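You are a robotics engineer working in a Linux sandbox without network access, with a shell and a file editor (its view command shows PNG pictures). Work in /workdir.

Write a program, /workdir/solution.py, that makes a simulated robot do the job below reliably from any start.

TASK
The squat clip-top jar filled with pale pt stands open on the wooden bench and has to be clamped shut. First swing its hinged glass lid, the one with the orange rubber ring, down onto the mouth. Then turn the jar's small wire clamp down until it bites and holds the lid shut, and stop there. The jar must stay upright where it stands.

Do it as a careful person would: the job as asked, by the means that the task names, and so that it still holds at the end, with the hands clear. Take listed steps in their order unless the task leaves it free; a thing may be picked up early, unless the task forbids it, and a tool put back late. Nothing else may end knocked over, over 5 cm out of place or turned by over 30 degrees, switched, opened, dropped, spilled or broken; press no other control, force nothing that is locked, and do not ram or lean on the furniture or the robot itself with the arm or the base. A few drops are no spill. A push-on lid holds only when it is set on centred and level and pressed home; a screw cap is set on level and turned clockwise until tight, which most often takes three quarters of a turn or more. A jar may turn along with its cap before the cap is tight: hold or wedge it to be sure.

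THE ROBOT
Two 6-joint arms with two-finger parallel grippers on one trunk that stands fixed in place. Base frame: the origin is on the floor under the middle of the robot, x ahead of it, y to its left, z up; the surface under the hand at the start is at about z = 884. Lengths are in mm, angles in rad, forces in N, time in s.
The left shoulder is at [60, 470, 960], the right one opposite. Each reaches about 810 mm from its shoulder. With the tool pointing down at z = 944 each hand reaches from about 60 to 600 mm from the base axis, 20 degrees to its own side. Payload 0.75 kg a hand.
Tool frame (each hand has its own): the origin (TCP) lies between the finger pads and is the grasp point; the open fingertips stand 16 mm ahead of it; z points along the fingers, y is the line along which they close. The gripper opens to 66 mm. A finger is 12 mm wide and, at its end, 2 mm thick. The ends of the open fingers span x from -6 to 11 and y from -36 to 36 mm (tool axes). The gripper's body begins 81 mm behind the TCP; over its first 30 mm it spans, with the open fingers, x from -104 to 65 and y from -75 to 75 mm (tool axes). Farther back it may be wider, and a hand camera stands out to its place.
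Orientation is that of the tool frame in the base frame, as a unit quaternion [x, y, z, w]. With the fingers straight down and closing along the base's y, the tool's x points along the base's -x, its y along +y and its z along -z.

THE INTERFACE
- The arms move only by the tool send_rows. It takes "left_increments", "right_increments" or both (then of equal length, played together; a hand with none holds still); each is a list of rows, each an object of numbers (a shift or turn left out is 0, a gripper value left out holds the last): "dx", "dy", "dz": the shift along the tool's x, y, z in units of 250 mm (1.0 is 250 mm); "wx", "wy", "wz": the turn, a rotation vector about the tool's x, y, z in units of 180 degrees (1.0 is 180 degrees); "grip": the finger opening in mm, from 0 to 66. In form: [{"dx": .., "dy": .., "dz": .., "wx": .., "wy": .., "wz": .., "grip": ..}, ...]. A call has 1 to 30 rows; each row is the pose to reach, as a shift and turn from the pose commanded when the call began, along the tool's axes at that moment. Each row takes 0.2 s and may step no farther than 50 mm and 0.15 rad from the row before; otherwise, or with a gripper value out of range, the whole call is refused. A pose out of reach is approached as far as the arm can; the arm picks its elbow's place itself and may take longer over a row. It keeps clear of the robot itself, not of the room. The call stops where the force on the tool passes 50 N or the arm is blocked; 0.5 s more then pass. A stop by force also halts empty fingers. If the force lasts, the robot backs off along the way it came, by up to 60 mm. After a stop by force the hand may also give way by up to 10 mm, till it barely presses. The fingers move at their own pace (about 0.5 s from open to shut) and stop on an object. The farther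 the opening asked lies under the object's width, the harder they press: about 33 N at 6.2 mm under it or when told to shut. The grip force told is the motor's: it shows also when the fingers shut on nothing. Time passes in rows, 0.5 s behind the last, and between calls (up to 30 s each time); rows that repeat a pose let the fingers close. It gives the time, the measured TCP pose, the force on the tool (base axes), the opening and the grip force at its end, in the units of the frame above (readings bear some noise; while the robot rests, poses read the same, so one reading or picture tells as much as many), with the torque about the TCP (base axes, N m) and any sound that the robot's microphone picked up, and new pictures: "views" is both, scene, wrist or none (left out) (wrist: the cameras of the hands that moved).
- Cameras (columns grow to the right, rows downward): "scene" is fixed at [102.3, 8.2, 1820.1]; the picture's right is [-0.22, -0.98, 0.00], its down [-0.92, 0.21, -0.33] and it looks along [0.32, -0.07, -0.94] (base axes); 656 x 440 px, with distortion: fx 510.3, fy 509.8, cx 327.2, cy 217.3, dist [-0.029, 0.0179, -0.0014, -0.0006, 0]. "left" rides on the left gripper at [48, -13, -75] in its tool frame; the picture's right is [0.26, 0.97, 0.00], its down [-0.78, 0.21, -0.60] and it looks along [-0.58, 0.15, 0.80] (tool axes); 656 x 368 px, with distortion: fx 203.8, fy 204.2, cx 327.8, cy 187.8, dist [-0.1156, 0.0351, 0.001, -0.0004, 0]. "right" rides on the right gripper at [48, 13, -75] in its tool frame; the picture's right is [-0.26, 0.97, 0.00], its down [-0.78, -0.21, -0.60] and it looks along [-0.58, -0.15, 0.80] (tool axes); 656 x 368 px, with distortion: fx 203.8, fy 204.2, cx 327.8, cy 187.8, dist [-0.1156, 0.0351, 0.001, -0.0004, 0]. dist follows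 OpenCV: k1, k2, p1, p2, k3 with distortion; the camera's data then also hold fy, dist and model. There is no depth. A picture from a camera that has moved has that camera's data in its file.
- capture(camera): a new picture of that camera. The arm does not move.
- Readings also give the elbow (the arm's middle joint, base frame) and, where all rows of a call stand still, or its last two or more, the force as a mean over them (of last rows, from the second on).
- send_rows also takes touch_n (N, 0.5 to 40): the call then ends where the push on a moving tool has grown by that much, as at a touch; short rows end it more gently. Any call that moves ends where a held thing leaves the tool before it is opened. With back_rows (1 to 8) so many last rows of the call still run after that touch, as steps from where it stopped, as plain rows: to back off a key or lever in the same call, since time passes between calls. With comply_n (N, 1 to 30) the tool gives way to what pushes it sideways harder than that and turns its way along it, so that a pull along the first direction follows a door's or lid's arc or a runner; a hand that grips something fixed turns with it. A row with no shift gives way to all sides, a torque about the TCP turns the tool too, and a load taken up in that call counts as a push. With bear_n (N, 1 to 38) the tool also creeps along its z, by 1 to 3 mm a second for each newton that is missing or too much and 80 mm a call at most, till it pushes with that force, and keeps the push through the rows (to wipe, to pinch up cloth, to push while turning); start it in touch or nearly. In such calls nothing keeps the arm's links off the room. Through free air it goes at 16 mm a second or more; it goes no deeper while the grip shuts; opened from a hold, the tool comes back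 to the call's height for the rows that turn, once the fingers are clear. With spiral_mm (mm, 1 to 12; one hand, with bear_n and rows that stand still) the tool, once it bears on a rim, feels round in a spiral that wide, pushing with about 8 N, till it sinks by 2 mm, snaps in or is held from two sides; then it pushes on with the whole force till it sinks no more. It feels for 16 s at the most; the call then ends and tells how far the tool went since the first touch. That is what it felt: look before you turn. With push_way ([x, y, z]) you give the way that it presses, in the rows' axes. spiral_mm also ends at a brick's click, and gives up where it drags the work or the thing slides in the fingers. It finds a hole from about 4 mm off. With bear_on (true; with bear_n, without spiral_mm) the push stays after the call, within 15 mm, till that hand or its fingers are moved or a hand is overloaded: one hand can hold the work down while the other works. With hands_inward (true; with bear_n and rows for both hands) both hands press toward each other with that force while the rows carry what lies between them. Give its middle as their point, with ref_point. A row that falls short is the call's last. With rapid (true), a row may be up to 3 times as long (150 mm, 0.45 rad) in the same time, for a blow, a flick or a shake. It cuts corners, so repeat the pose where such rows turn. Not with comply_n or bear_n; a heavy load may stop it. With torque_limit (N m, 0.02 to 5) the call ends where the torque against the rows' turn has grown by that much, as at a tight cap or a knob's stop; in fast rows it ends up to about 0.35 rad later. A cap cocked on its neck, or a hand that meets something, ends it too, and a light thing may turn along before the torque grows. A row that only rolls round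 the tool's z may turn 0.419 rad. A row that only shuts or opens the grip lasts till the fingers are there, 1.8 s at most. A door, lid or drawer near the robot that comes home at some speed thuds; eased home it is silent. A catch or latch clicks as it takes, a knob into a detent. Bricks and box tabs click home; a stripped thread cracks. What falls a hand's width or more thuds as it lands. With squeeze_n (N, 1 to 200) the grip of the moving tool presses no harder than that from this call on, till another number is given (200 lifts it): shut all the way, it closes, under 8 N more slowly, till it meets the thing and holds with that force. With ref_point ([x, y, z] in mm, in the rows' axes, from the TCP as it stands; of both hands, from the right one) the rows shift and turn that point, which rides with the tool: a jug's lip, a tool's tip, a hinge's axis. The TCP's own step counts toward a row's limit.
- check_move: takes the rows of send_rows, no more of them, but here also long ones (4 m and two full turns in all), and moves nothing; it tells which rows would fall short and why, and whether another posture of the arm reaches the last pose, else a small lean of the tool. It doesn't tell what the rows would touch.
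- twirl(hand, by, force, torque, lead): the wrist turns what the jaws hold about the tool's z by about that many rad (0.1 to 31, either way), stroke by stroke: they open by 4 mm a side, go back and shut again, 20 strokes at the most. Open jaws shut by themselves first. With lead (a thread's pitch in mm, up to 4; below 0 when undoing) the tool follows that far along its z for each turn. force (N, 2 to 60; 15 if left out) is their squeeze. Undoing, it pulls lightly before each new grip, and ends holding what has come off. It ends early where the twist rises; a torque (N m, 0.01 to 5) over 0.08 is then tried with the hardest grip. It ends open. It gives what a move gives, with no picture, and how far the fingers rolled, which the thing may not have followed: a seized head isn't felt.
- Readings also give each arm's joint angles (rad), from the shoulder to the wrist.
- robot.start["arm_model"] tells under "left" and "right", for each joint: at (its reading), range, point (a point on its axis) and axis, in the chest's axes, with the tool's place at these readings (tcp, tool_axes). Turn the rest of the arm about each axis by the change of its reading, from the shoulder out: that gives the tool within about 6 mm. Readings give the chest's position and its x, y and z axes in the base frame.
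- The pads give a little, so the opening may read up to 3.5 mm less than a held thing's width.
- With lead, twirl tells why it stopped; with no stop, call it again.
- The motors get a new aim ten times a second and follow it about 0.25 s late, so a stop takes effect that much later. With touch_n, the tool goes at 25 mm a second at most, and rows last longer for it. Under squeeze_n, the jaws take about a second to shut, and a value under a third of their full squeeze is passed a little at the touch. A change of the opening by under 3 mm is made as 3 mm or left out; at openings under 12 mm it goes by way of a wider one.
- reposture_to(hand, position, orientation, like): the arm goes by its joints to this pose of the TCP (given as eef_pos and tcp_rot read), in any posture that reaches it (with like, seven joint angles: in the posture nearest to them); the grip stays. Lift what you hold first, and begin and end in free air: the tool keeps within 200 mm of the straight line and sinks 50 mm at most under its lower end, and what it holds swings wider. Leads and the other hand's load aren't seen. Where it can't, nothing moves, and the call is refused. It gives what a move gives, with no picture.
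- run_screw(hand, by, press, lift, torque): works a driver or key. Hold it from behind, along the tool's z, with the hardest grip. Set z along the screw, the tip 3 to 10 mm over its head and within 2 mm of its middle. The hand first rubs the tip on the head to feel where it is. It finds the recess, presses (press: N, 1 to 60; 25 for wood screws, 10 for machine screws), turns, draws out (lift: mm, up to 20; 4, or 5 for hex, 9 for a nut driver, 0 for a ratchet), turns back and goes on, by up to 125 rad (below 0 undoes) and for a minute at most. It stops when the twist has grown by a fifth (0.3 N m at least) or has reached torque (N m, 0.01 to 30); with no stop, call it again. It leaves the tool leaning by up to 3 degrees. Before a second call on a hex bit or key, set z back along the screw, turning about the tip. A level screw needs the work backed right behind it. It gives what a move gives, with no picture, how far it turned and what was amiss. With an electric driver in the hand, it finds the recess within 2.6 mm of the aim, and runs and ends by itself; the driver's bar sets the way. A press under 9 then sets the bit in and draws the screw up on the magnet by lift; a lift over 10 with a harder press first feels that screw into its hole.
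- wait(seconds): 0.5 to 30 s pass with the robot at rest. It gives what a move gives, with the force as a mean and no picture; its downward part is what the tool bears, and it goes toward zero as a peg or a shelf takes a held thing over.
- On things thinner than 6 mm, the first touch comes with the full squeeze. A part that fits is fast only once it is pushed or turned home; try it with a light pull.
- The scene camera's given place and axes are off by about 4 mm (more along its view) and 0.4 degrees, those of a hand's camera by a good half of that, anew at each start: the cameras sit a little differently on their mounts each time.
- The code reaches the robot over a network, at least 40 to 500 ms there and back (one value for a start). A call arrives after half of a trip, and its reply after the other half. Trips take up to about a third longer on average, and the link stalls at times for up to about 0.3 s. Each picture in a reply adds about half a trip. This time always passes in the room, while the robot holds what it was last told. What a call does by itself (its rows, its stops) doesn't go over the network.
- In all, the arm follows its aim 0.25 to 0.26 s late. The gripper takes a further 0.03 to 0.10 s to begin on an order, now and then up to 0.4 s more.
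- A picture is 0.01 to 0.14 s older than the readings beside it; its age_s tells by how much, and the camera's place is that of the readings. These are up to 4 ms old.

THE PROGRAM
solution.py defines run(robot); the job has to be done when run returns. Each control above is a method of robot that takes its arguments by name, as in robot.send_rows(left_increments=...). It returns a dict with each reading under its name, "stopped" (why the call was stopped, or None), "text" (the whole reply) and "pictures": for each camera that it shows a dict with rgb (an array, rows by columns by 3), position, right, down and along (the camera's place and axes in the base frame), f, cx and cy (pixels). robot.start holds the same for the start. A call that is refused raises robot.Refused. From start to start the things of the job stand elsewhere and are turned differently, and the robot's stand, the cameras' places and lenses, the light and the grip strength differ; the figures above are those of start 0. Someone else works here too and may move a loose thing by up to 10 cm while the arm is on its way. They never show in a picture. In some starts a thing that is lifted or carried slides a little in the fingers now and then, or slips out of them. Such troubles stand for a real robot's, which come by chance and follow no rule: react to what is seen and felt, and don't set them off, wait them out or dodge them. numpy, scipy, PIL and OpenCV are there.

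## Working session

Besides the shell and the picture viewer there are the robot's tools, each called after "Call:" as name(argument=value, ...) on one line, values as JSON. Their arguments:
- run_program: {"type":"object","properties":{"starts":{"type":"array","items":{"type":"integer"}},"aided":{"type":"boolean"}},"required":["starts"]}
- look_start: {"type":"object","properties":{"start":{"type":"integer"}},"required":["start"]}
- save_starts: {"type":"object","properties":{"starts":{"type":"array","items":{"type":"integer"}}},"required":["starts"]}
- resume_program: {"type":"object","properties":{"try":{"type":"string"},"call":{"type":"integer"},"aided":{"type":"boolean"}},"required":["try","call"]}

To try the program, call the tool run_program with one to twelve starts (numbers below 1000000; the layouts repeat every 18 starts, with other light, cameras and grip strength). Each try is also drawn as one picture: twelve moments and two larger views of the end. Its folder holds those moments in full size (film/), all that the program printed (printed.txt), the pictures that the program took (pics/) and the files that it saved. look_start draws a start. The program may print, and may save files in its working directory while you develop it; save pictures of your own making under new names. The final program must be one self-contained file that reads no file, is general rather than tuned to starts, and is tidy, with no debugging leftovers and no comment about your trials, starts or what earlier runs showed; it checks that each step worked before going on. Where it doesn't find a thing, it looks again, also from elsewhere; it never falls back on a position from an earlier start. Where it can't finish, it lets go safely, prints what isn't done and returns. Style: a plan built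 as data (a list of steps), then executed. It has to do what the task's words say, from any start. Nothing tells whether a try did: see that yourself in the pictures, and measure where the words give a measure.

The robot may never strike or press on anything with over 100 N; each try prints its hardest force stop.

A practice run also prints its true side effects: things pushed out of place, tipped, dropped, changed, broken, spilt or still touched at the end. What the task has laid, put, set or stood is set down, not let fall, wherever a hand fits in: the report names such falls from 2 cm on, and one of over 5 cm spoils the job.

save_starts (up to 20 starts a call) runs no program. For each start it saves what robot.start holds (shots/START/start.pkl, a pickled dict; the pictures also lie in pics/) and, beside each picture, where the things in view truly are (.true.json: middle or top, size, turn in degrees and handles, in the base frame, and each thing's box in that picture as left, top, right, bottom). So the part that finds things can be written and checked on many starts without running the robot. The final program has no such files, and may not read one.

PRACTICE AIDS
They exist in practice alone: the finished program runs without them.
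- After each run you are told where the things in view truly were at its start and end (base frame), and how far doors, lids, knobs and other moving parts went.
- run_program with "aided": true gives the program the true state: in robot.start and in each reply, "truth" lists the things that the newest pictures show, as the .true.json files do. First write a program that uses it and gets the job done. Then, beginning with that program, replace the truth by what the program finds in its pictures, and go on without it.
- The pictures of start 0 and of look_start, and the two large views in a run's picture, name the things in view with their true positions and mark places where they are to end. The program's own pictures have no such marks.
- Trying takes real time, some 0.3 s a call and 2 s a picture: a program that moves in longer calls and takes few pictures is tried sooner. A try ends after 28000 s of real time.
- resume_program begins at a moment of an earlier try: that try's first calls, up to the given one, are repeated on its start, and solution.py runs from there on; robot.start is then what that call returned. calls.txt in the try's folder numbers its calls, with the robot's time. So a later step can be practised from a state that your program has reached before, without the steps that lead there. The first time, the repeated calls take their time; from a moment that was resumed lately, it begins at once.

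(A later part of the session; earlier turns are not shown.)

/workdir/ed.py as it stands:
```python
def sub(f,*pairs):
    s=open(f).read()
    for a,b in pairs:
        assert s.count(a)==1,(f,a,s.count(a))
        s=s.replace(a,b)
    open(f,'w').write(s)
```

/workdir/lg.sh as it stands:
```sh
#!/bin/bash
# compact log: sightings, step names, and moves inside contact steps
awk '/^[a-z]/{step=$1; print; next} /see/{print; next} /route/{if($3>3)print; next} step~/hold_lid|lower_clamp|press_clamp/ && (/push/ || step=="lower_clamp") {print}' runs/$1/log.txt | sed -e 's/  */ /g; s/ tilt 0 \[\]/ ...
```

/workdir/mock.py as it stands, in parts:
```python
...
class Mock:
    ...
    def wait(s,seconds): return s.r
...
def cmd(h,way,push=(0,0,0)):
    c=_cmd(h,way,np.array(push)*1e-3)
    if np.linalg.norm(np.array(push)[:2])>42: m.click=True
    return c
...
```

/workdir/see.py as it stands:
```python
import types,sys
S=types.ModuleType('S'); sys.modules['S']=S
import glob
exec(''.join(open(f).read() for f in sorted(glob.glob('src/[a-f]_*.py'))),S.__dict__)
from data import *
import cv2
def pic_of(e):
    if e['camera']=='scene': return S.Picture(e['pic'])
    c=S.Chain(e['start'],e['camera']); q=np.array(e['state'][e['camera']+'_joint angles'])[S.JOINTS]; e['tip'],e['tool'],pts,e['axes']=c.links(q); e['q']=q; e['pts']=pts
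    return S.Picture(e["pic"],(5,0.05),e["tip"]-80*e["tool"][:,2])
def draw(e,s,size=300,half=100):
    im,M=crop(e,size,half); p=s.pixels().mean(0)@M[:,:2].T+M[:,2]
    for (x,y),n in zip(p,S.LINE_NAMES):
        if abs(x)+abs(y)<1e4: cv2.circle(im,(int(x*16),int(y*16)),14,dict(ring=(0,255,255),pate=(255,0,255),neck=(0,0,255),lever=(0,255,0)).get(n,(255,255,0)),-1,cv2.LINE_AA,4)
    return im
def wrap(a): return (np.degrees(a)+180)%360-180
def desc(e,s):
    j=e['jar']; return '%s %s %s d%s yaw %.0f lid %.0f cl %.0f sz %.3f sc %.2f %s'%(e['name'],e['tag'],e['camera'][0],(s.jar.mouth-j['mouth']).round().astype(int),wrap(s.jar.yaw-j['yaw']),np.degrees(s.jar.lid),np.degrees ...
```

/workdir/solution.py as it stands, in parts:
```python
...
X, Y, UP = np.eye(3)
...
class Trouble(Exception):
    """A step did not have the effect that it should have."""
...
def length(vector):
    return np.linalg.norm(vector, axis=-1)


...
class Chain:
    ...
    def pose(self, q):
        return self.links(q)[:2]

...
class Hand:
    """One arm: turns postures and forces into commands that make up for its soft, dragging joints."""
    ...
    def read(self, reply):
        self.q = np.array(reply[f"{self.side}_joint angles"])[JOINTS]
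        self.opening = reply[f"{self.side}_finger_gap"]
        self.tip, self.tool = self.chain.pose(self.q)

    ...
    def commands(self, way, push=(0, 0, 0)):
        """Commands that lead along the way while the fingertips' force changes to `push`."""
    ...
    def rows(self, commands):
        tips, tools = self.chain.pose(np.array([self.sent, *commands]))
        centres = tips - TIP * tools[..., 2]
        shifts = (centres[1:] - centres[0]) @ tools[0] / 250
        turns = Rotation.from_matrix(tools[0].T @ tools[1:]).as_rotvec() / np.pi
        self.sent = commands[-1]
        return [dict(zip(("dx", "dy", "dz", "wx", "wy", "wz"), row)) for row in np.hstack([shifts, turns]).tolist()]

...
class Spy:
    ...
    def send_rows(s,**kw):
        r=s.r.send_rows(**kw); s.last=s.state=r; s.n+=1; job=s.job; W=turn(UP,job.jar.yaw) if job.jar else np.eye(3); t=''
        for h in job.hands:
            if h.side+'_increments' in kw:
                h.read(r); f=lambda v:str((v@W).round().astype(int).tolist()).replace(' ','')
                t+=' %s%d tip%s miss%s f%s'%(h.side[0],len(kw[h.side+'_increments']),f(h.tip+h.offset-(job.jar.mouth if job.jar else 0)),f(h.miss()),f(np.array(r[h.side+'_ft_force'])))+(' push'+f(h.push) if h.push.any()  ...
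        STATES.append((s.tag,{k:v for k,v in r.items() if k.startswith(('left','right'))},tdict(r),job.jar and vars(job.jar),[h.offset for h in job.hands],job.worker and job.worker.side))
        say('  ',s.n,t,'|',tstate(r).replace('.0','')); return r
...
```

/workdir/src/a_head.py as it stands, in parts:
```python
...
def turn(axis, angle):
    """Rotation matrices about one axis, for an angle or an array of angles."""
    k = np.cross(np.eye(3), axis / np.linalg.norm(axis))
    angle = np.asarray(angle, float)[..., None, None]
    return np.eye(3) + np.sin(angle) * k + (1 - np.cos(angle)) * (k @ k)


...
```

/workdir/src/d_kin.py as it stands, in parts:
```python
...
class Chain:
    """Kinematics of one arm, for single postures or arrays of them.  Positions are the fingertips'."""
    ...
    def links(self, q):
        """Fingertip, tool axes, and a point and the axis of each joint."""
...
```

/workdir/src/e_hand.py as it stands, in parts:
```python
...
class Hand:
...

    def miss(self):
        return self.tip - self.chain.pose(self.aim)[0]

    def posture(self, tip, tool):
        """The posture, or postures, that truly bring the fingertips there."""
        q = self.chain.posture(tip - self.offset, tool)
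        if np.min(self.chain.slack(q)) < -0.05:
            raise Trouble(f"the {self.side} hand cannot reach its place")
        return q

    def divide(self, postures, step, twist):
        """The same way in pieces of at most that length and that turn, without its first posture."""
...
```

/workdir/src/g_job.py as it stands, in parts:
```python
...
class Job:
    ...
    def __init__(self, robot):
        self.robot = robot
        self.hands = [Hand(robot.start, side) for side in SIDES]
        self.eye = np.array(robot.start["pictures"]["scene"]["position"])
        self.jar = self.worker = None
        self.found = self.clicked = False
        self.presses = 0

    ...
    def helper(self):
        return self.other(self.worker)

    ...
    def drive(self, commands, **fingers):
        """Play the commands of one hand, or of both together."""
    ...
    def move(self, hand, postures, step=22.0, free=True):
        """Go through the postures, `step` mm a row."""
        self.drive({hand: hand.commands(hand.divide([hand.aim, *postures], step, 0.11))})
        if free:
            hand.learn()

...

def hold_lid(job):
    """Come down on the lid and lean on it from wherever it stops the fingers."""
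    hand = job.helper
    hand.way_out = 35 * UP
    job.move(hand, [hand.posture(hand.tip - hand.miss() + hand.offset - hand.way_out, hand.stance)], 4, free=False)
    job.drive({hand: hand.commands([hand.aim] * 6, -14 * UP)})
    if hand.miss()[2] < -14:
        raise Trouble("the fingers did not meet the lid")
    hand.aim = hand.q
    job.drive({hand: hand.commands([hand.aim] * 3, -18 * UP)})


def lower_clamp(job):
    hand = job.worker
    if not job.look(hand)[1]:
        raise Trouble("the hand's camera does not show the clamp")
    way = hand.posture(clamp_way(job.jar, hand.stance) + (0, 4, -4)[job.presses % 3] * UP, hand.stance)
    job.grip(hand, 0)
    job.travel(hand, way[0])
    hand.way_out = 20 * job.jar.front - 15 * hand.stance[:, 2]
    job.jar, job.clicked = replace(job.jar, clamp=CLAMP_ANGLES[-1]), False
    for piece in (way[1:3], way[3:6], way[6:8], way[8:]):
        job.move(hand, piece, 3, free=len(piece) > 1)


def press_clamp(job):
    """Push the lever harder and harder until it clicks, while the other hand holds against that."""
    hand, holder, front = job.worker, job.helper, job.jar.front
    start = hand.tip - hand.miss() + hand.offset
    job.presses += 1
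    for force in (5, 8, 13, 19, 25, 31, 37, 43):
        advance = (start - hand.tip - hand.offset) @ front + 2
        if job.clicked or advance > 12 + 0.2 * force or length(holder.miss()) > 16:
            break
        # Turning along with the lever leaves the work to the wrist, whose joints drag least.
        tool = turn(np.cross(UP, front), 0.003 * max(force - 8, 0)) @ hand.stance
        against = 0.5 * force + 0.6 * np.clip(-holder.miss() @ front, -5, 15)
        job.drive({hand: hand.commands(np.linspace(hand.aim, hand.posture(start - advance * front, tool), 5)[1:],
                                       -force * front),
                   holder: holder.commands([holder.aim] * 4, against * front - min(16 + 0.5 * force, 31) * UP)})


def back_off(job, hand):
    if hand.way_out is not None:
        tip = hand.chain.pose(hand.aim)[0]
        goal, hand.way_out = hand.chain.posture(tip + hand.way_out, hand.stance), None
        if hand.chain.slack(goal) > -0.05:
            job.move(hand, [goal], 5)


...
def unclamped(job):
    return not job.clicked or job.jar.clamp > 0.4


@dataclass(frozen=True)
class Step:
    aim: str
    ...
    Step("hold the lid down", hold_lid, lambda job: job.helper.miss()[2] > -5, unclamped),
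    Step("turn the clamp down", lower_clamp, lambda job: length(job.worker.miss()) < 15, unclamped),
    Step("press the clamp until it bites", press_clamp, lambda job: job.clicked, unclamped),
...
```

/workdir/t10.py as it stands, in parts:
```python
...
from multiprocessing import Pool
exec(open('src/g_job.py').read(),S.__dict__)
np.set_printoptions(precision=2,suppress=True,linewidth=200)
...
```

```bash
cd /workdir && ./lg.sh 022_start11 | cut -c1-190; for r in 13 14 15; do ./lg.sh 022_start$r | grep push | cut -c1-190; done
```

```text
find_jar
 see scene 0.88 0.98 0.94 0.54 0.85 [425 1 972] yaw -124 lid 125 clamp 78 1.006 [ 0 -0 -1] [-0.1 -0 -0 ]
reach_behind_lid
 see scene 0.88 0.98 0.95 0.54 0.84 [425 1 972] yaw -124 lid 125 clamp 77 1.007 [ 0 -0 -0] [-0.1 -0 -0 ]
 see left 0.70 0.98 0.44 0.50 0.45 [428 -6 971] yaw -125 lid 126 clamp 80 1.006 [-2 5 2] [-1.5 1.9 3.1]
 see scene 0.88 0.98 0.94 0.54 0.84 [425 1 972] yaw -124 lid 125 clamp 78 1.007 [ 0 0 -0] [-0.1 -0 -0 ]
 see left 0.71 0.99 0.47 0.51 0.45 [428 -6 971] yaw -125 lid 126 clamp 81 1.006 [-2 5 2] [-1.5 2 3.1]
swing_lid
 see scene 0.65 0.73 0.48 0.38 0.83 [428 2 972] yaw -125 lid 3 clamp 78 1.005 [-0 -0 3] [ 0 -0.3 -0 ]
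 see left 0.54 0.68 0.23 0.54 0.48 [430 -4 971] yaw -125 clamp 80 1.006 [-2 5 2] [-1 1 2.5]
face_jar
 see scene 0.49 0.57 0.54 0.33 0.38 [428 3 972] yaw -125 lid 4 clamp 79 1.006 [ 0 -0 2] [ 0 -0.3 -0 ]
 see left 0.63 0.66 0.33 0.55 0.88 [430 -3 972] yaw -125 clamp 81 1.006 [-2 4 0] [-1.2 0.3 2.5]
 see scene 0.49 0.58 0.54 0.33 0.38 [428 3 972] yaw -125 lid 4 clamp 80 1.006 [ 0 -0 2] [ 0 -0.3 -0 ]
 see right 0.60 0.84 0.19 0.37 0.65 [432 6 970] yaw -124 lid -2 clamp 74 1.006 [-3 -2 3] [ 3.5 3.2 -5.2]
reach_over_lid
 see scene 0.46 0.53 0.42 0.34 0.43 [427 3 972] yaw -124 lid 1 clamp 72 1.006 [ 0 -0 1] [ 0 -0.1 0 ]
 see left 0.61 0.64 0.35 0.57 0.86 [431 -3 972] yaw -124 clamp 80 1.006 [-2 4 0] [-1.4 0.3 3.4]
hold_lid
 37 r7 tip[-5,-1,24] miss[1,1,3] f[3,13,2] push[0,0,-14] | clamp 79.9 jar [427, -5, 931] yaw -124
 38 r4 tip[-5,0,25] miss[1,1,1] f[4,14,3] push[0,0,-18] | clamp 79.9 jar [426, -6, 931] yaw -124
lower_clamp
 see scene 0.42 0.47 0.28 0.31 0.49 [427 2 972] yaw -125 lid 1 clamp 82 1.006 [0 0 2] [ 0.1 -0.2 0 ]
 see left 0.57 0.61 0.36 0.50 0.76 [430 -3 971] yaw -125 clamp 82 1.006 [-2 4 1] [-1 0.5 3.3]
 41 l4 tip[90,-12,80] miss[0,1,-1] f[10,-4,-4] | clamp 79.9 jar [426, -6, 931] yaw -124
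 42 l5 tip[82,2,11] miss[0,2,-3] f[-4,2,6] | clamp 79.9 jar [426, -6, 931] yaw -124
 43 l13 tip[78,0,-17] miss[0,-1,0] f[-3,2,7] | clamp 63.6 jar [426, -6, 931] yaw -124
 44 l9 tip[74,0,-35] miss[0,0,0] f[-3,2,8] | clamp 28.7 jar [426, -6, 931] yaw -124
 45 l5 tip[66,2,-42] miss[-2,2,2] f[15,-6,0] | clamp 6.9 jar [426, -6, 931] yaw -124
 46 l3 tip[66,1,-48] miss[2,1,0] f[19,-7,0] | clamp 6.3 jar [426, -6, 931] yaw -124
press_clamp
 47 l5 tip[62,0,-45] miss[-2,0,3] f[10,-3,3] push[-5,0,0] r5 tip[-8,0,25] miss[-3,1,0] f[-3,-2,10] push[2,0,-18] | clamp 6 jar [429, -8, 931] yaw -124
 48 l5 tip[61,0,-46] miss[2,0,2] f[24,-8,-2] push[-8,0,0] r5 tip[-8,0,25] miss[-3,1,0] f[-8,-11,15] push[6,0,-20] | clamp 5.4 jar [429, -8, 931] yaw -124
 49 l5 tip[59,1,-44] miss[-1,1,3] f[-8,8,0] push[-13,0,0] r5 tip[-9,-1,24] miss[-3,0,0] f[-12,-22,23] push[8,0,-22] | clamp 5.1 jar [431, -9, 931] yaw -123
 50 l5 tip[57,2,-44] miss[0,2,4] f[12,0,7] push[-19,0,0] r5 tip[-7,0,25] miss[-2,1,1] f[-6,10,10] push[11,0,-26] | clamp 5.1 jar [433, -10, 931] yaw -123
 51 l5 tip[53,2,-41] miss[-2,2,6] f[8,3,8] push[-25,0,0] r5 tip[-7,-1,24] miss[-2,1,0] f[-14,-22,28] push[14,0,-28] | clamp 4.7 jar [436, -11, 931] yaw -122
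 52 l5 tip[47,2,-39] miss[-3,1,9] f[19,-2,6] push[-31,0,0] r5 tip[-5,0,24] miss[0,1,0] f[-5,20,11] push[16,0,-31] | clamp 5 jar [441, -14, 931] yaw -121
 53 l5 tip[38,0,-36] miss[-7,0,12] f[26,-5,3] push[-37,0,0] r5 tip[-2,0,25] miss[3,1,1] f[-10,-3,21] push[18,0,-31] | clamp 5.5 jar [449, -18, 931] yaw -120
 54 l7 tip[40,0,-40] miss[-6,0,8] f[-3,1,4] r7 tip[-2,0,24] miss[3,1,0] f[-1,-6,9] push[0,0,-16] | clamp 6.9 jar [450, -19, 931] yaw -120
find_jar
 see scene 0.60 0.73 0.66 0.44 0.36 [453 -12 967] yaw 177 lid -1 clamp 80 0.995 [0 0 0] [ 0 -0.2 0 ]
 see scene 0.64 0.77 0.64 0.47 0.64 [451 -11 972] yaw -117 lid 3 clamp -11 1.005 [-0 0 2] [ 0.1 -0.2 -0.1]
face_jar
 see scene 0.67 0.76 0.64 0.45 0.65 [451 -12 972] yaw -117 lid 3 clamp -11 1.005 [-0 0 1] [ 0 -0.2 -0 ]
 see left 0.59 0.79 0.21 0.50 0.64 [451 -19 971] yaw -117 lid 0 clamp 7 1.005 [0 5 1] [-2 2.3 3.2]
 see scene 0.65 0.76 0.65 0.45 0.66 [451 -12 971] yaw -117 lid 3 clamp -11 1.005 [ 0 -0 2] [ 0 -0.2 -0 ]
 see right 0.56 0.77 0.22 0.72 0.29 [446 -6 969] yaw -117 clamp 5 1.005 [ 3 -4 4] [ 3 3.8 -2.8]
reach_over_lid
 see scene 0.46 0.47 0.32 0.40 0.68 [451 -12 971] yaw -116 lid 2 clamp -10 1.004 [-0 -0 2] [ 0.1 -0.2 -0 ]
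 see left 0.60 0.78 0.21 0.49 0.63 [451 -19 971] yaw -117 lid 0 clamp 7 1.005 [0 5 1] [-1.8 2.3 3.2]
hold_lid
 78 r7 tip[-5,-5,24] miss[2,-3,3] f[-10,-18,28] push[0,0,-14] | clamp 6.9 jar [451, -16, 931] yaw -120
 79 r4 tip[-5,-5,24] miss[0,0,1] f[-1,3,22] push[0,0,-18] | clamp 6.9 jar [451, -16, 931] yaw -120
lower_clamp
 see scene 0.41 0.46 0.41 0.35 0.35 [450 -10 971] yaw -117 lid 3 clamp 5 1.005 [ 0 -0 1] [-0 -0.2 -0 ]
 see left 0.58 0.71 0.22 0.46 0.67 [450 -18 970] yaw -118 clamp 6 1.005 [0 4 2] [-1.7 2.2 2.5]
 82 l4 tip[81,-40,80] miss[1,2,-1] f[14,-5,-6] | clamp 6.9 jar [451, -16, 931] yaw -120
 83 l5 tip[81,3,17] miss[-1,1,0] f[-3,1,6] | clamp 6.9 jar [451, -16, 931] yaw -120
 84 l12 tip[78,2,-12] miss[0,1,1] f[-4,2,8] | clamp 6.9 jar [451, -16, 931] yaw -120
 85 l7 tip[77,2,-30] miss[1,1,-1] f[-3,1,7] | clamp 6.9 jar [451, -16, 931] yaw -120
 86 l7 tip[68,3,-38] miss[-1,2,1] f[17,-7,0] | clamp 6.9 jar [451, -16, 931] yaw -120
 87 l4 tip[63,1,-44] miss[0,0,0] f[19,-7,1] | clamp 6.6 jar [451, -16, 931] yaw -120
press_clamp
 88 l5 tip[62,1,-44] miss[1,0,0] f[23,-6,0] push[-5,0,0] r5 tip[-4,-6,25] miss[0,-1,1] f[7,22,15] push[3,0,-18] | clamp 5.9 jar [452, -16, 931] yaw -119
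 89 l5 tip[62,1,-45] miss[1,0,-1] f[18,-5,1] push[-8,0,0] r5 tip[-5,-6,25] miss[-1,-1,1] f[-8,-7,27] push[4,0,-20] | clamp 5.3 jar [452, -16, 931] yaw -119
 90 l5 tip[59,3,-43] miss[0,2,1] f[-6,5,0] push[-13,0,0] r5 tip[-7,-6,25] miss[-2,-1,1] f[-6,-1,26] push[7,0,-22] | clamp 5 jar [454, -17, 931] yaw -118
 91 l5 tip[57,4,-43] miss[0,2,1] f[-1,5,3] push[-19,0,0] r5 tip[-8,-6,25] miss[-3,-1,1] f[-2,16,23] push[11,0,-26] | clamp 3.2 jar [455, -17, 931] yaw -117
 92 l5 tip[55,3,-43] miss[0,2,1] f[-1,5,3] push[-25,0,0] r5 tip[-8,-7,25] miss[-3,-2,1] f[-12,-4,32] push[14,0,-28] | clamp -0 jar [455, -17, 931] yaw -117 tilt 0 ['heard: click']
withdraw
 38 l7 tip[-4,0,21] miss[2,-2,0] f[15,18,14] push[0,0,-14] | clamp 79.9 jar [486, -34, 921] yaw -3
 39 l4 tip[-4,-1,21] miss[0,0,0] f[2,3,10] push[0,0,-18] | clamp 79.9 jar [486, -34, 921] yaw -3
 48 l5 tip[-4,0,21] miss[0,0,0] f[7,10,12] push[3,0,-18] r5 tip[60,-1,-47] miss[-2,-2,0] f[12,-12,2] push[-5,0,0] | clamp 6.3 jar [486, -34, 921] yaw -3
 49 l5 tip[-5,-1,21] miss[-1,-1,0] f[-7,-5,9] push[4,0,-20] r5 tip[58,0,-48] miss[1,-1,0] f[17,-13,0] push[-8,0,0] | clamp 5.9 jar [486, -33, 921] yaw -2
 50 l5 tip[-6,-1,22] miss[-2,-1,1] f[-8,-3,11] push[7,0,-22] r5 tip[56,1,-47] miss[0,0,0] f[9,-1,5] push[-13,0,0] | clamp 5.1 jar [486, -31, 921] yaw -1
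 51 l5 tip[-7,-1,21] miss[-2,0,0] f[-14,-8,12] push[10,0,-26] r5 tip[55,2,-48] miss[1,1,-1] f[10,-1,3] push[-19,0,0] | clamp 3.2 jar [486, -31, 921] yaw 0
 52 l5 tip[-7,-2,22] miss[-3,-2,1] f[-23,-14,14] push[14,0,-28] r5 tip[52,2,-49] miss[0,1,-1] f[7,6,5] push[-25,0,0] | clamp 0.1 jar [485, -30, 921] yaw 1 tilt 0 ['heard: click']
 36 l7 tip[-6,2,21] miss[1,1,0] f[1,-6,20] push[0,0,-14] | clamp 79.9 jar [444, 85, 926] yaw -66
 37 l4 tip[-5,3,22] miss[0,1,0] f[-3,0,25] push[0,0,-18] | clamp 79.9 jar [444, 85, 926] yaw -66
 46 l5 tip[-7,3,23] miss[0,1,1] f[-8,8,30] push[2,0,-18] r5 tip[59,-2,-47] miss[-2,0,1] f[15,9,0] push[-5,0,0] | clamp 6.2 jar [444, 85, 926] yaw -66
 47 l5 tip[-7,3,22] miss[0,0,1] f[-6,2,27] push[4,0,-20] r5 tip[58,-1,-47] miss[0,0,0] f[21,13,0] push[-8,0,0] | clamp 3.4 jar [444, 85, 926] yaw -66
 48 l5 tip[-7,3,22] miss[-1,1,1] f[-11,6,33] push[7,0,-22] r5 tip[56,-2,-47] miss[0,-1,1] f[3,-2,7] push[-13,0,0] | clamp 0 jar [444, 85, 926] yaw -66 tilt 0 ['heard: click']
 37 r7 tip[-6,-4,21] miss[2,-1,0] f[8,8,12] push[0,0,-14] | clamp 79.9 jar [442, 3, 916] yaw -104
 38 r4 tip[-6,-4,22] miss[0,0,0] f[-3,2,21] push[0,0,-18] | clamp 79.9 jar [442, 4, 916] yaw -104
 47 l5 tip[61,-2,-48] miss[-2,-3,-1] f[12,-11,0] push[-5,0,0] r5 tip[-6,-4,22] miss[0,0,1] f[4,8,19] push[3,0,-18] | clamp 6.7 jar [442, 4, 916] yaw -104
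 48 l5 tip[60,2,-47] miss[1,1,0] f[18,-13,-1] push[-8,0,0] r5 tip[-6,-5,22] miss[-1,-1,1] f[-6,-1,23] push[4,0,-20] | clamp 5.4 jar [442, 4, 916] yaw -104
 49 l5 tip[59,3,-47] miss[1,2,-1] f[5,5,6] push[-13,0,0] r5 tip[-6,-5,22] miss[-1,-1,0] f[-8,-3,24] push[7,0,-22] | clamp 4.7 jar [442, 4, 916] yaw -104
 50 l5 tip[56,4,-46] miss[-1,3,1] f[3,8,2] push[-19,0,0] r5 tip[-6,-5,22] miss[-1,-1,0] f[-4,5,24] push[10,0,-26] | clamp 0.3 jar [442, 4, 916] yaw -103 tilt 0 ['heard: click']
```

```bash
cd /workdir && cat > fz.py <<'EOF'
from see import *
import sys
np.set_printoptions(precision=1,suppress=True,linewidth=200)
def est(ch,st,h):
    q=np.array(st[h+'_joint angles'])[S.JOINTS]; tip,tool,pts,ax=ch.links(q)
    tau=np.cross(ax,(tip-16*tool[:,2]-pts)/1000)@st[h+'_ft_force']+ax@st[h+'_torque']
    J=np.cross(ax,(tip-pts)/1000); sg=np.array([1,3.5,3,.45,.9,.4])
    return np.linalg.lstsq(J/sg[:,None],tau/sg,rcond=None)[0],tau
for pat in sys.argv[1:]:
 for f in sorted(glob.glob(f'runs/{pat}/log.pkl')):
  d=pickle.load(open(f,'rb')); ch={s:S.Chain(d['start'],s) for s in S.SIDES}; print(f[5:-8])
  for tag,st,tr,jar,offs,w in d['states']:
    if tag=='press_clamp':
      W=S.turn(S.UP,jar['yaw']); h='right' if w=='left' else 'left'
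      a,ta=est(ch[w],st,w); b,tb=est(ch[h],st,h)
      if b[2]>8: print('  push',(a@W).round(),'hold',(b@W).round(),tb,round(np.linalg.norm(st[w+'_ft_force'])),round(np.linalg.norm(st[h+'_ft_force'])),tr.get('clip jar clamp',{}).get('now'))
EOF
python3 fz.py 022_* 016_start10 016_start9
```

```text
022_start11
  push [11. -4.  3.] hold [-3. -2. 10.] [-1.9 -5.8 -4.1  0.5 -1.2  0. ] 11 11 6.0
  push [21. -6. -1.] hold [-7. -9. 15.] [-4.1 -8.3 -7.2  0.5 -3.1  0. ] 25 20 5.4
  push [-5.  6. -0.] hold [-11. -18.  23.] [ -6.1 -12.5 -11.9   0.7  -5.7   0.1] 11 34 5.1
  push [14. -1.  6.] hold [-6.  8. 11.] [-4.  -6.6 -2.6 -0.3  0.5 -0. ] 14 15 5.1
  push [11.  2.  7.] hold [-13. -18.  27.] [ -7.  -15.  -13.5   0.9  -6.   -0. ] 12 38 4.7
  push [21. -3.  6.] hold [-6. 16. 12.] [-4.1 -7.6 -1.5 -0.4  2.1  0. ] 20 23 5.0
  push [27. -6.  3.] hold [-10.  -3.  20.] [ -6.  -12.   -8.3   0.1  -2.4  -0. ] 26 23 5.5
  push [-4.  1.  4.] hold [ 0. -3. 10.] [-0.  -4.8 -3.8  1.1 -1.2  0.1] 5 11 6.9
  push [-18.   8.  -3.] hold [-1. -3. 10.] [-0.6 -5.3 -4.   1.  -1.1  0.1] 19 11 6.9
  push [-16.   7.  -2.] hold [ -4. -12.  10.] [ 0.4 -0.1 -4.5  0.4 -3.3  0. ] 18 15 6.9
  push [-3.  0. -7.] hold [ -4. -12.  10.] [ 0.4 -0.2 -4.3  0.4 -3.1 -0. ] 9 14 6.9
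  push [21. -5.  1.] hold [ 5. 18. 16.] [  0.8 -10.3  -2.2   1.3   2.6  -0. ] 24 27 5.9
  push [20. -6.  1.] hold [-6. -4. 27.] [ -3.4 -15.6 -11.5   2.5  -3.2   0.1] 19 29 5.3
  push [-5.  5. -0.] hold [-6. -2. 25.] [ -3.5 -15.5 -10.5   1.9  -2.7  -0.1] 8 26 5.0
  push [2. 4. 2.] hold [-4. 12. 23.] [ -3.8 -15.   -6.9   1.1   0.1  -0.2] 5 28 3.2
  push [2. 4. 2.] hold [-12.  -3.  31.] [ -6.6 -18.6 -13.4   2.   -3.9  -0.1] 6 34 -0.0
022_start13
  push [ 12. -13.   2.] hold [ 6.  9. 12.] [-1.5 -7.6 -7.2  0.3 -3.4  0. ] 17 17 6.3
  push [ 18. -13.   1.] hold [-5. -3. 10.] [-1.3 -6.4 -2.7  0.2 -0.3  0.2] 22 12 5.9
  push [10. -3.  5.] hold [-6. -2. 12.] [-2.1 -7.7 -3.6  0.1 -0.5  0.1] 10 14 5.1
  push [11. -1.  2.] hold [-12.  -6.  13.] [-3.  -8.9 -3.  -0.3  0.4  0. ] 11 20 3.2
  push [9. 4. 4.] hold [-21. -13.  15.] [ -4.1 -10.2  -1.7  -0.4   2.    0.2] 11 30 0.1
022_start14
  push [12.  7.  1.] hold [-6.  4. 28.] [ -2.4 -15.1 -13.1   1.3  -3.7  -0.1] 17 32 6.2
  push [19. 11.  0.] hold [-5.  0. 25.] [ -2.4 -14.1 -10.9   0.9  -2.8  -0.1] 25 27 3.4
  push [ 6. -1.  6.] hold [-9.  3. 31.] [ -4.2 -16.6 -14.2   1.   -4.1  -0.1] 8 35 0.0
022_start15
  push [ 12. -11.   1.] hold [ 3.  6. 18.] [  0.  -11.7  -5.8   2.1   0.6  -0.1] 16 21 6.7
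  push [ 16. -11.   0.] hold [-5.  1. 23.] [ -2.9 -13.4  -9.3   2.8  -1.3  -0. ] 23 24 5.4
  push [6. 3. 5.] hold [-6. -1. 24.] [ -3.4 -14.3 -10.5   3.1  -1.8  -0.1] 9 26 4.7
  push [3. 8. 1.] hold [-4.  4. 24.] [ -3.3 -14.2  -8.8   2.7  -0.9  -0.1] 8 24 0.3
016_start10
  push [10. 20. -2.] hold [-7.  2. 20.] [  0.3 -11.8  -6.2   0.5  -0.7  -0.1] 26 22 6.1
  push [12. 20. -1.] hold [-1.  1. 26.] [ -0.6 -14.8 -10.7   0.6  -2.6  -0. ] 26 27 5.9
  push [  3. -16.  -1.] hold [-14.   4.  22.] [  0.1 -13.5  -5.8   0.4   0.2  -0.1] 19 27 5.3
  push [  6. -15.  -1.] hold [-14.   4.  26.] [  0.7 -15.7  -7.3   0.7  -0.1  -0.1] 19 30 4.9
  push [ 10. -13.  -1.] hold [-15.   3.  30.] [  1.  -18.1  -8.8   0.7  -0.4  -0.1] 18 34 4.3
  push [19.  2.  3.] hold [-13.   3.  34.] [  1.  -20.4 -11.    0.9  -1.   -0.1] 20 38 -0.0
016_start9
  push [ 15. -10.  -3.] hold [-1. -0. 11.] [ 0.8 -7.2 -4.3 -0.  -1.1 -0.1] 20 11 6.0
  push [ 18. -13.  -2.] hold [ 1.  1. 13.] [-0.1 -8.2 -5.6 -0.1 -1.8 -0. ] 24 13 5.6
  push [-4. 11. -2.] hold [-13.  -9.  10.] [ 1.1 -6.7 -1.1  0.4  1.8  0. ] 14 20 5.2
  push [-1. 13. -2.] hold [-3.  1. 19.] [  1.7 -12.1  -7.5   0.4  -1.9   0. ] 16 19 1.7
  push [15. -3.  2.] hold [-20. -11.  14.] [ 3.1 -9.5 -1.6  0.8  2.6  0. ] 16 28 -0.0
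```

```bash
cd /workdir && cat > exp.py <<'EOF'


def run(robot):
    h=Hand(robot.start,'right'); W=turn(UP,np.radians(146))
    np.set_printoptions(precision=0,suppress=True,linewidth=200)
    q0=h.q.copy()
    def show(t,r):
        h.read(r); tip,tool,pts,ax=h.chain.links(h.q)
        tau=np.cross(ax,(tip-16*tool[:,2]-pts)/1000)@r['right_ft_force']+ax@r['right_torque']
        print(t,(h.q-q0)*1000,(h.sent-q0)*1000,tau*10,r['right_ft_force']@W)
    for i in range(4): show('w',robot.wait(seconds=.5))
    for i in range(3): show('0',robot.send_rows(right_increments=[{}]*2))
    for z in (2,4,6,8,10,12,12,12):
        show(z,robot.send_rows(right_increments=h.rows(h.commands([h.aim]*3,-z*UP))))
EOF
cat src/[a-f]_*.py exp.py > solution.py
```

```text
(no output)
```

Call:
resume_program(try="022_start11", call=38, aided=true)

```text
start 11: the program ran to its end; ended at 92 s after 15 calls; force stops 0; side effects: terrine/lid is still touched; picture: runs/023_start11/film.png
truly, at the start (base frame, mm): clip jar lid middle [497.0, -52.0, 1012.0], turned to 125.0 degrees (shut 0.0, open 125.0); clip jar clamp middle [370.0, 35.0, 957.0], turned to 80.0 degrees (shut 0.0, open 80.0); pork pate clip jar middle [427.0, -4.0, 931.0], turned -124.0 degrees; tomato middle [448.0, -262.0, 915.0], turned -127.0 degrees; tomato middle [515.0, -246.0, 917.0], turned -97.0 degrees; tomato middle [454.0, -336.0, 916.0], turned 4.0 degrees; tomato middle [521.0, -315.0, 916.0], turned 171.0 degrees; tomato middle [441.0, -406.0, 917.0], turned -175.0 degrees; tomato middle [578.0, -275.0, 917.0], turned 11.0 degrees; tomato middle [506.0, -382.0, 917.0], turned -57.0 degrees
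truly, at the end (base frame, mm): clip jar lid middle [426.0, -6.0, 982.0], turned to -0.0 degrees (shut 0.0, open 125.0); clip jar clamp middle [369.0, 34.0, 957.0], turned to 79.8 degrees (shut 0.0, open 80.0); pork pate clip jar middle [426.0, -6.0, 931.0], turned -124.0 degrees; tomato middle [515.0, -246.0, 917.0], turned -97.0 degrees; tomato middle [448.0, -262.0, 915.0], turned -127.0 degrees; kernel bowl middle [691.0, -148.0, 911.0], turned -179.0 degrees; tomato middle [578.0, -275.0, 917.0], turned 11.0 degrees; tomato middle [521.0, -315.0, 916.0], turned 171.0 degrees; tomato middle [454.0, -336.0, 916.0], turned 4.0 degrees; tomato middle [506.0, -382.0, 917.0], turned -57.0 degrees; tomato tray middle [510.0, -381.0, 914.0], turned -89.0 degrees; tomato middle [579.0, -374.0, 917.0], turned 53.0 degrees; stoned cherry dish middle [744.0, 233.0, 906.0], turned -179.0 degrees; tomato middle [441.0, -406.0, 917.0], turned -175.0 degrees; crown cap middle [664.0, 343.0, 895.0], turned -179.0 degrees
truly, parts that move: clip jar lid turns from 0 (shut) to 125 (open) degrees: 125 at the start, -0 to 125 on the way, -0 at the end; clip jar clamp turns from 0 (shut) to 80 (open) degrees: 80 at the start, 79.8 to 80 on the way, 79.8 at the end; tomato mill crank turns from 0 (shut) to 360 (open) degrees: -0 at the start, -0 to -0 on the way, -0 at the end
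w [0. 0. 0. 0. 0. 0.] [0. 0. 0. 0. 0. 0.] [ 14. -28.   8.   6.  22.   0.] [ 4. 14.  3.]
w [0. 0. 0. 0. 0. 0.] [0. 0. 0. 0. 0. 0.] [  9. -21.  12.   4.  21.   1.] [ 3. 14.  2.]
w [0. 0. 0. 0. 0. 0.] [0. 0. 0. 0. 0. 0.] [ 15. -24.  11.   5.  23.   0.] [ 4. 15.  2.]
w [0. 0. 0. 0. 0. 0.] [0. 0. 0. 0. 0. 0.] [  9. -24.  10.   4.  21.   1.] [ 3. 14.  2.]
0 [0. 0. 0. 0. 0. 0.] [0. 0. 0. 0. 0. 0.] [ 12. -22.  11.   5.  22.   0.] [ 4. 14.  2.]
0 [0. 0. 0. 0. 0. 0.] [0. 0. 0. 0. 0. 0.] [ 11. -21.  13.   4.  23.   1.] [ 3. 15.  2.]
0 [0. 0. 0. 0. 0. 0.] [0. 0. 0. 0. 0. 0.] [ 13. -24.   9.   5.  21.   0.] [ 4. 14.  2.]
2 [ 0.  4. -7. -2.  6.  1.] [ 0.  4. -3. -2. -2.  0.] [  2. -42. -17.   7.   6.   1.] [1. 4. 7.]
4 [ 0.  2.  0.  3. -2. -6.] [ 0.  9. -1. -4. -1.  0.] [ -19. -114. -107.   17.  -49.    1.] [ -5. -21.  22.]
6 [ 0. -1.  5.  3. -6. -2.] [ 0. 13.  0. -5. -1.  0.] [ -5. -88. -57.  13. -13.   0.] [-1. -1. 15.]
8 [ 0. -1.  4.  2. -4. -2.] [ 0. 18.  2. -7. -0.  0.] [ 17. -54.   3.  11.  31.   1.] [ 5. 20.  7.]
10 [ 0.  0.  4.  2. -4. -2.] [ 0. 23.  4. -9.  0.  0.] [  8. -77. -33.  15.   6.   1.] [ 2.  7. 12.]
12 [ 0.  0.  4.  0. -4.  3.] [  0.  28.   6. -11.   1.   0.] [  8. -83. -25.  14.  17.   1.] [ 3. 14. 12.]
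12 [ 0.  0.  2.  0. -4.  5.] [  0.  28.   6. -11.   1.   0.] [ 10. -80. -18.  14.  23.   1.] [ 4. 17. 12.]
12 [ 0.  0.  2.  0. -4.  5.] [  0.  28.   6. -11.   1.   0.] [  8. -83. -20.  13.  22.   1.] [ 3. 17. 12.]
```

```bash
cd /workdir && grep -v see runs/022_start11/log.txt | sed -n '/face_jar/,/lower_clamp/p' | cut -d'|' -f1; grep -v see runs/022_start13/log.txt | sed -n '/face_jar/,/lower_clamp/p' | cut -d'|' -f1 | tail -14
```

```text
face_jar
   route right 0.0 1
   21  r22 tip[-14,32,84] miss[-1,-1,-1] f[7,27,-12] 
   22  r4 tip[-14,32,84] miss[-1,-1,-1] f[2,4,1] 
   route left -23.4 1
   23  l9 tip[81,-5,78] miss[0,1,-1] f[-4,1,8] 
   24  l4 tip[85,4,81] miss[-1,0,-1] f[-18,7,3] r4 tip[-1,31,86] miss[1,-2,-5] f[-7,-31,11] 
   25  l4 tip[76,-14,77] miss[0,1,0] f[17,-7,-8] r4 tip[-25,34,80] miss[-1,0,-1] f[8,27,-12] 
   26  l4 tip[88,8,81] miss[0,1,-1] f[-17,8,4] r4 tip[3,32,91] miss[1,0,-2] f[-8,-31,11] 
   27  l4 tip[82,-5,78] miss[1,1,-1] f[15,-7,-7] r4 tip[-11,33,85] miss[2,0,-1] f[6,28,-12] 
reach_over_lid
   32  r4 tip[-6,38,93] miss[2,0,-1] f[8,25,-12] 
   route right -3.4 1
   33  r4 tip[-5,-1,57] miss[2,1,0] f[7,31,-11] 
hold_lid
   36  r10 tip[-5,-3,24] miss[2,-1,3] f[-8,-32,9] 
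   37  r7 tip[-5,-1,24] miss[1,1,3] f[3,13,2] push[0,0,-14] 
   38  r4 tip[-5,0,25] miss[1,1,1] f[4,14,3] push[0,0,-18] 
lower_clamp
face_jar
   route left -42.1 1
   61  l18 tip[73,-35,78] miss[-1,-1,1] f[16,-6,-6] 
   62  l4 tip[71,-34,79] miss[-3,-1,2] f[5,-2,1] 
   route right -33.1 1
   63  r23 tip[-4,59,78] miss[1,3,0] f[8,18,-6] 
   64  r4 tip[-4,57,78] miss[0,1,1] f[10,20,-7] 
   65  l4 tip[78,-27,74] miss[-2,-2,-8] f[-20,7,6] r4 tip[3,53,78] miss[-3,0,-4] f[-12,-21,6] 
   66  l4 tip[73,-36,74] miss[4,6,1] f[18,-6,-8] r4 tip[-10,58,71] miss[5,-1,-1] f[11,20,-8] 
   67  l4 tip[81,-23,80] miss[0,-1,-3] f[-20,7,5] r4 tip[9,50,81] miss[0,-3,-3] f[-9,-16,2] 
   68  l4 tip[76,-31,76] miss[1,2,-2] f[18,-6,-8] r4 tip[-2,56,77] miss[2,0,-1] f[11,19,-9] 
reach_over_lid
   73  r4 tip[-11,58,86] miss[1,0,-1] f[9,17,-6] 
   route right -2.1 1
   74  r5 tip[-6,-1,56] miss[0,1,0] f[10,25,-6] 
hold_lid
   77  r10 tip[-5,-5,24] miss[2,-3,3] f[-9,-17,17] 
   78  r7 tip[-5,-5,24] miss[2,-3,3] f[-10,-18,28] push[0,0,-14] 
   79  r4 tip[-5,-5,24] miss[0,0,1] f[-1,3,22] push[0,0,-18] 
lower_clamp
   24  r7 tip[76,-23,76] miss[0,0,-3] f[12,-12,-8] 
   25  l4 tip[-28,-32,81] miss[-1,1,-2] f[17,20,7] r4 tip[71,-28,79] miss[0,2,-4] f[-13,16,5] 
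   26  l4 tip[-43,-15,73] miss[0,1,1] f[-12,-15,-7] r4 tip[83,-14,74] miss[0,0,0] f[12,-15,-8] 
   27  l4 tip[-26,-35,83] miss[-1,2,-1] f[15,17,4] r4 tip[69,-33,83] miss[0,0,-2] f[-13,17,5] 
   28  l4 tip[-36,-26,75] miss[-1,-1,-2] f[-14,-18,-8] r4 tip[75,-23,79] miss[-2,0,0] f[11,-16,-8] 
reach_over_lid
   33  l4 tip[-39,-15,85] miss[-1,0,-2] f[-6,-11,-3] 
   route left -1.4 1
   34  l4 tip[-5,2,55] miss[0,1,0] f[-18,-18,-8] 
hold_lid
   37  l10 tip[-4,0,20] miss[2,-1,0] f[19,22,4] 
   38  l7 tip[-4,0,21] miss[2,-2,0] f[15,18,14] push[0,0,-14] 
   39  l4 tip[-4,-1,21] miss[0,0,0] f[2,3,10] push[0,0,-18] 
lower_clamp
```

```bash
cd /workdir && python3 - <<'EOF'
from see import *
np.set_printoptions(precision=2,suppress=True,linewidth=200)
for f in sorted(glob.glob('runs/022*/log.pkl')+glob.glob('runs/016*/log.pkl')):
  d=pickle.load(open(f,'rb')); ch={s:S.Chain(d['start'],s) for s in S.SIDES}; L=[]; last=None
  for k,(tag,st,tr,jar,offs,w) in enumerate(d['states']):
    if tag in('hold_lid','press_clamp','reach_over_lid'):
      h='right' if w=='left' else 'left'
      Q=lambda st:np.array(st[h+'_joint angles'])[S.JOINTS]
      q=Q(st); tip,tool,pts,ax=ch[h].links(q)
      if tag!=last: L.append('\n  ' if tag[0]=='r' else tag[0]+(str(((q-Q(d['states'][k-1][1]))*1000).round()) if tag[0]=='h' else ''))
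      L.append(str(round(-tool[:,2]@st[h+'_ft_force'])))
    last=tag
  print(f[5:-8],' '.join(L))
EOF
```

```text
016_start10 
   1 4 h[   3.   14.  101.   18. -111.  -21.] 4 14 18 p 21 22 27 30 34 36
016_start11 
   4 9 9 5 
   3 8 h[  2.  23.  70.  67. -92. -84.] 1 11 18 p 15 22 17 18 23 23 22 12 11 1 -7 6 5 
   9 8 h[   1.   12.   87.   47. -102.  -46.] 2 15 12 p 16 17 17 21 7 6 6 -5 6 6 
   6 11 11 4 
   7 11 h[   3.    8.   91.   49. -112.  -50.] 2 11 13 p 15 15 16 16 23 13 14 -1 -5 4 3
016_start6 
   3 7 h[   4.    3.  102.   36. -109.  -50.] 2 10 17 p 17 22 20 27 24
016_start9 
   2 6 h[   4.  -23.  149.   -5. -132.    1.] -6 10 6 p 10 10 17 16 24
022_start11 
   -3 0 h[   0.  -24.  155.   13. -126.  -56.] -2 6 7 p 9 11 15 14 20 18 20 6 7 -4 1 5 5 
   1 5 h[   1.    7.  103.   38. -100.  -65.] 7 15 19 p 21 20 21 27 26
022_start13 
   4 9 h[   2.  -14.  145.   28. -133.  -37.] -13 -3 5 p 3 12 14 19 28
022_start14 
   1 4 h[   2.    9.  101.   24. -100.  -49.] 8 20 22 p 22 22 25
022_start15 
   3 7 h[  0.  28.  65.  52. -52. -92.] 4 12 15 p 16 15 15 19
```

```bash
cd /workdir && python3 - <<'EOF'
from ed import sub
s=open('src/g_job.py').read()
i=s.index("def hold_lid"); j=s.index("def lower_clamp")
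s=s[:i]+'''def hold_lid(job):
    """Come down on the lid and lean on it from wherever it stops the fingers."""
    hand = job.helper
    hand.way_out = 35 * UP
    job.move(hand, [hand.posture(hand.goal() - hand.way_out, hand.stance)], 4, free=False)
    hand.heading[1:3] = 1                                    # shoulder and elbow bear down, however they came
    job.drive({hand: hand.commands([hand.aim] * 6, -12 * UP)})
    if hand.miss()[2] < -14:
        raise Trouble("the fingers did not meet the lid")
    hand.aim = hand.q
    job.drive({hand: hand.commands([hand.aim] * 3, -20 * UP)})


def put_back(job):
    """Slide the jar back under the holding fingers to where it stood before the clamp was first pressed."""
    hand, shift = job.helper, (job.home - job.jar.mouth) * [1, 1, 0]
    way = hand.divide([hand.aim, hand.posture(hand.goal() + shift, hand.stance)], 2, 0.1)
    job.drive({hand: hand.commands(way, 7 * shift / length(shift) - 20 * UP)})
    job.jar = replace(job.jar, mouth=job.jar.mouth + shift + hand.miss() * [1, 1, 0])
    hand.aim, hand.heading[1:3] = hand.q, 1
    job.drive({hand: hand.commands([hand.aim] * 3, -20 * UP)})


'''+s[j:]
i=s.index("def press_clamp"); j=s.index("def back_off")
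s=s[:i]+'''def press_clamp(job):
    """Push the lever harder and harder until it clicks, while the other hand holds against that."""
    hand, holder, front = job.worker, job.helper, job.jar.front
    start, trim = hand.goal(), np.zeros(3)
    job.home = job.home if job.presses else job.jar.mouth
    job.presses += 1
    for force in (5, 8, 13, 19, 25, 31, 37, 43):
        lacking = start - hand.tip - hand.offset
        advance = lacking @ front
        if job.clicked or advance > 10 + 0.2 * force or length(holder.miss()) > 16:
            break
        trim = np.clip(trim + 0.6 * (lacking - advance * front), -10, 10)
        # Turning along with the lever leaves the work to the wrist, whose joints drag least.
        tool = turn(np.cross(UP, front), 0.003 * max(force - 8, 0)) @ hand.stance
        way = np.linspace(hand.aim, hand.posture(start + trim - (advance + 2) * front, tool), 5)[1:]
        against = 0.5 * force + 0.6 * np.clip(-holder.miss() @ front, -5, 15)
        job.drive({hand: hand.commands(way, -force * front),
                   holder: holder.commands([holder.aim] * 4, against * front - min(20 + 0.45 * force, 30) * UP)})


'''+s[j:]
open('src/g_job.py','w').write(s)
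sub('src/g_job.py',("self.jar = self.worker = None","self.jar = self.home = self.worker = None"),
('''@dataclass(frozen=True)
class Step''','''def slid(job):
    return unclamped(job) and job.presses > 0 and 12 < length((job.home - job.jar.mouth)[:2]) < 55


@dataclass(frozen=True)
class Step'''),
('''    Step("turn the clamp down"''','''    Step("put the jar back", put_back, lambda job: job.helper.miss()[2] > -5, slid),
    Step("turn the clamp down"'''))
sub('src/e_hand.py',('''    def miss(self):''','''    def goal(self):
        """Where the fingertips are truly meant to be."""
        return self.chain.pose(self.aim)[0] + self.offset

    def miss(self):'''))
sub('mock.py',("[:2])>42","[:2])>24"))
EOF
cat src/[a-g]_*.py dbg.py > solution.py; export OMP_NUM_THREADS=1 OPENBLAS_NUM_THREADS=1; python3 mock.py 0 8
```

```text
Done: the lid is shut and the clamp has clicked home.
0 41 112 4.0 ['l-54.8', 'r0.0', 'r0.2', 'r0.0', 'r0.0', 'l-24.2', 'r-11.5', 'l-1.8', 'r-11.0', 'l1.2']
Done: the lid is shut and the clamp has clicked home.
8 41 119 2.7 ['r-4.7', 'l-48.9', 'l-4.3', 'l-24.7', 'l-19.5', 'r0.0', 'r0.0', 'l0.8', 'r-10.2', 'l0.0']
```

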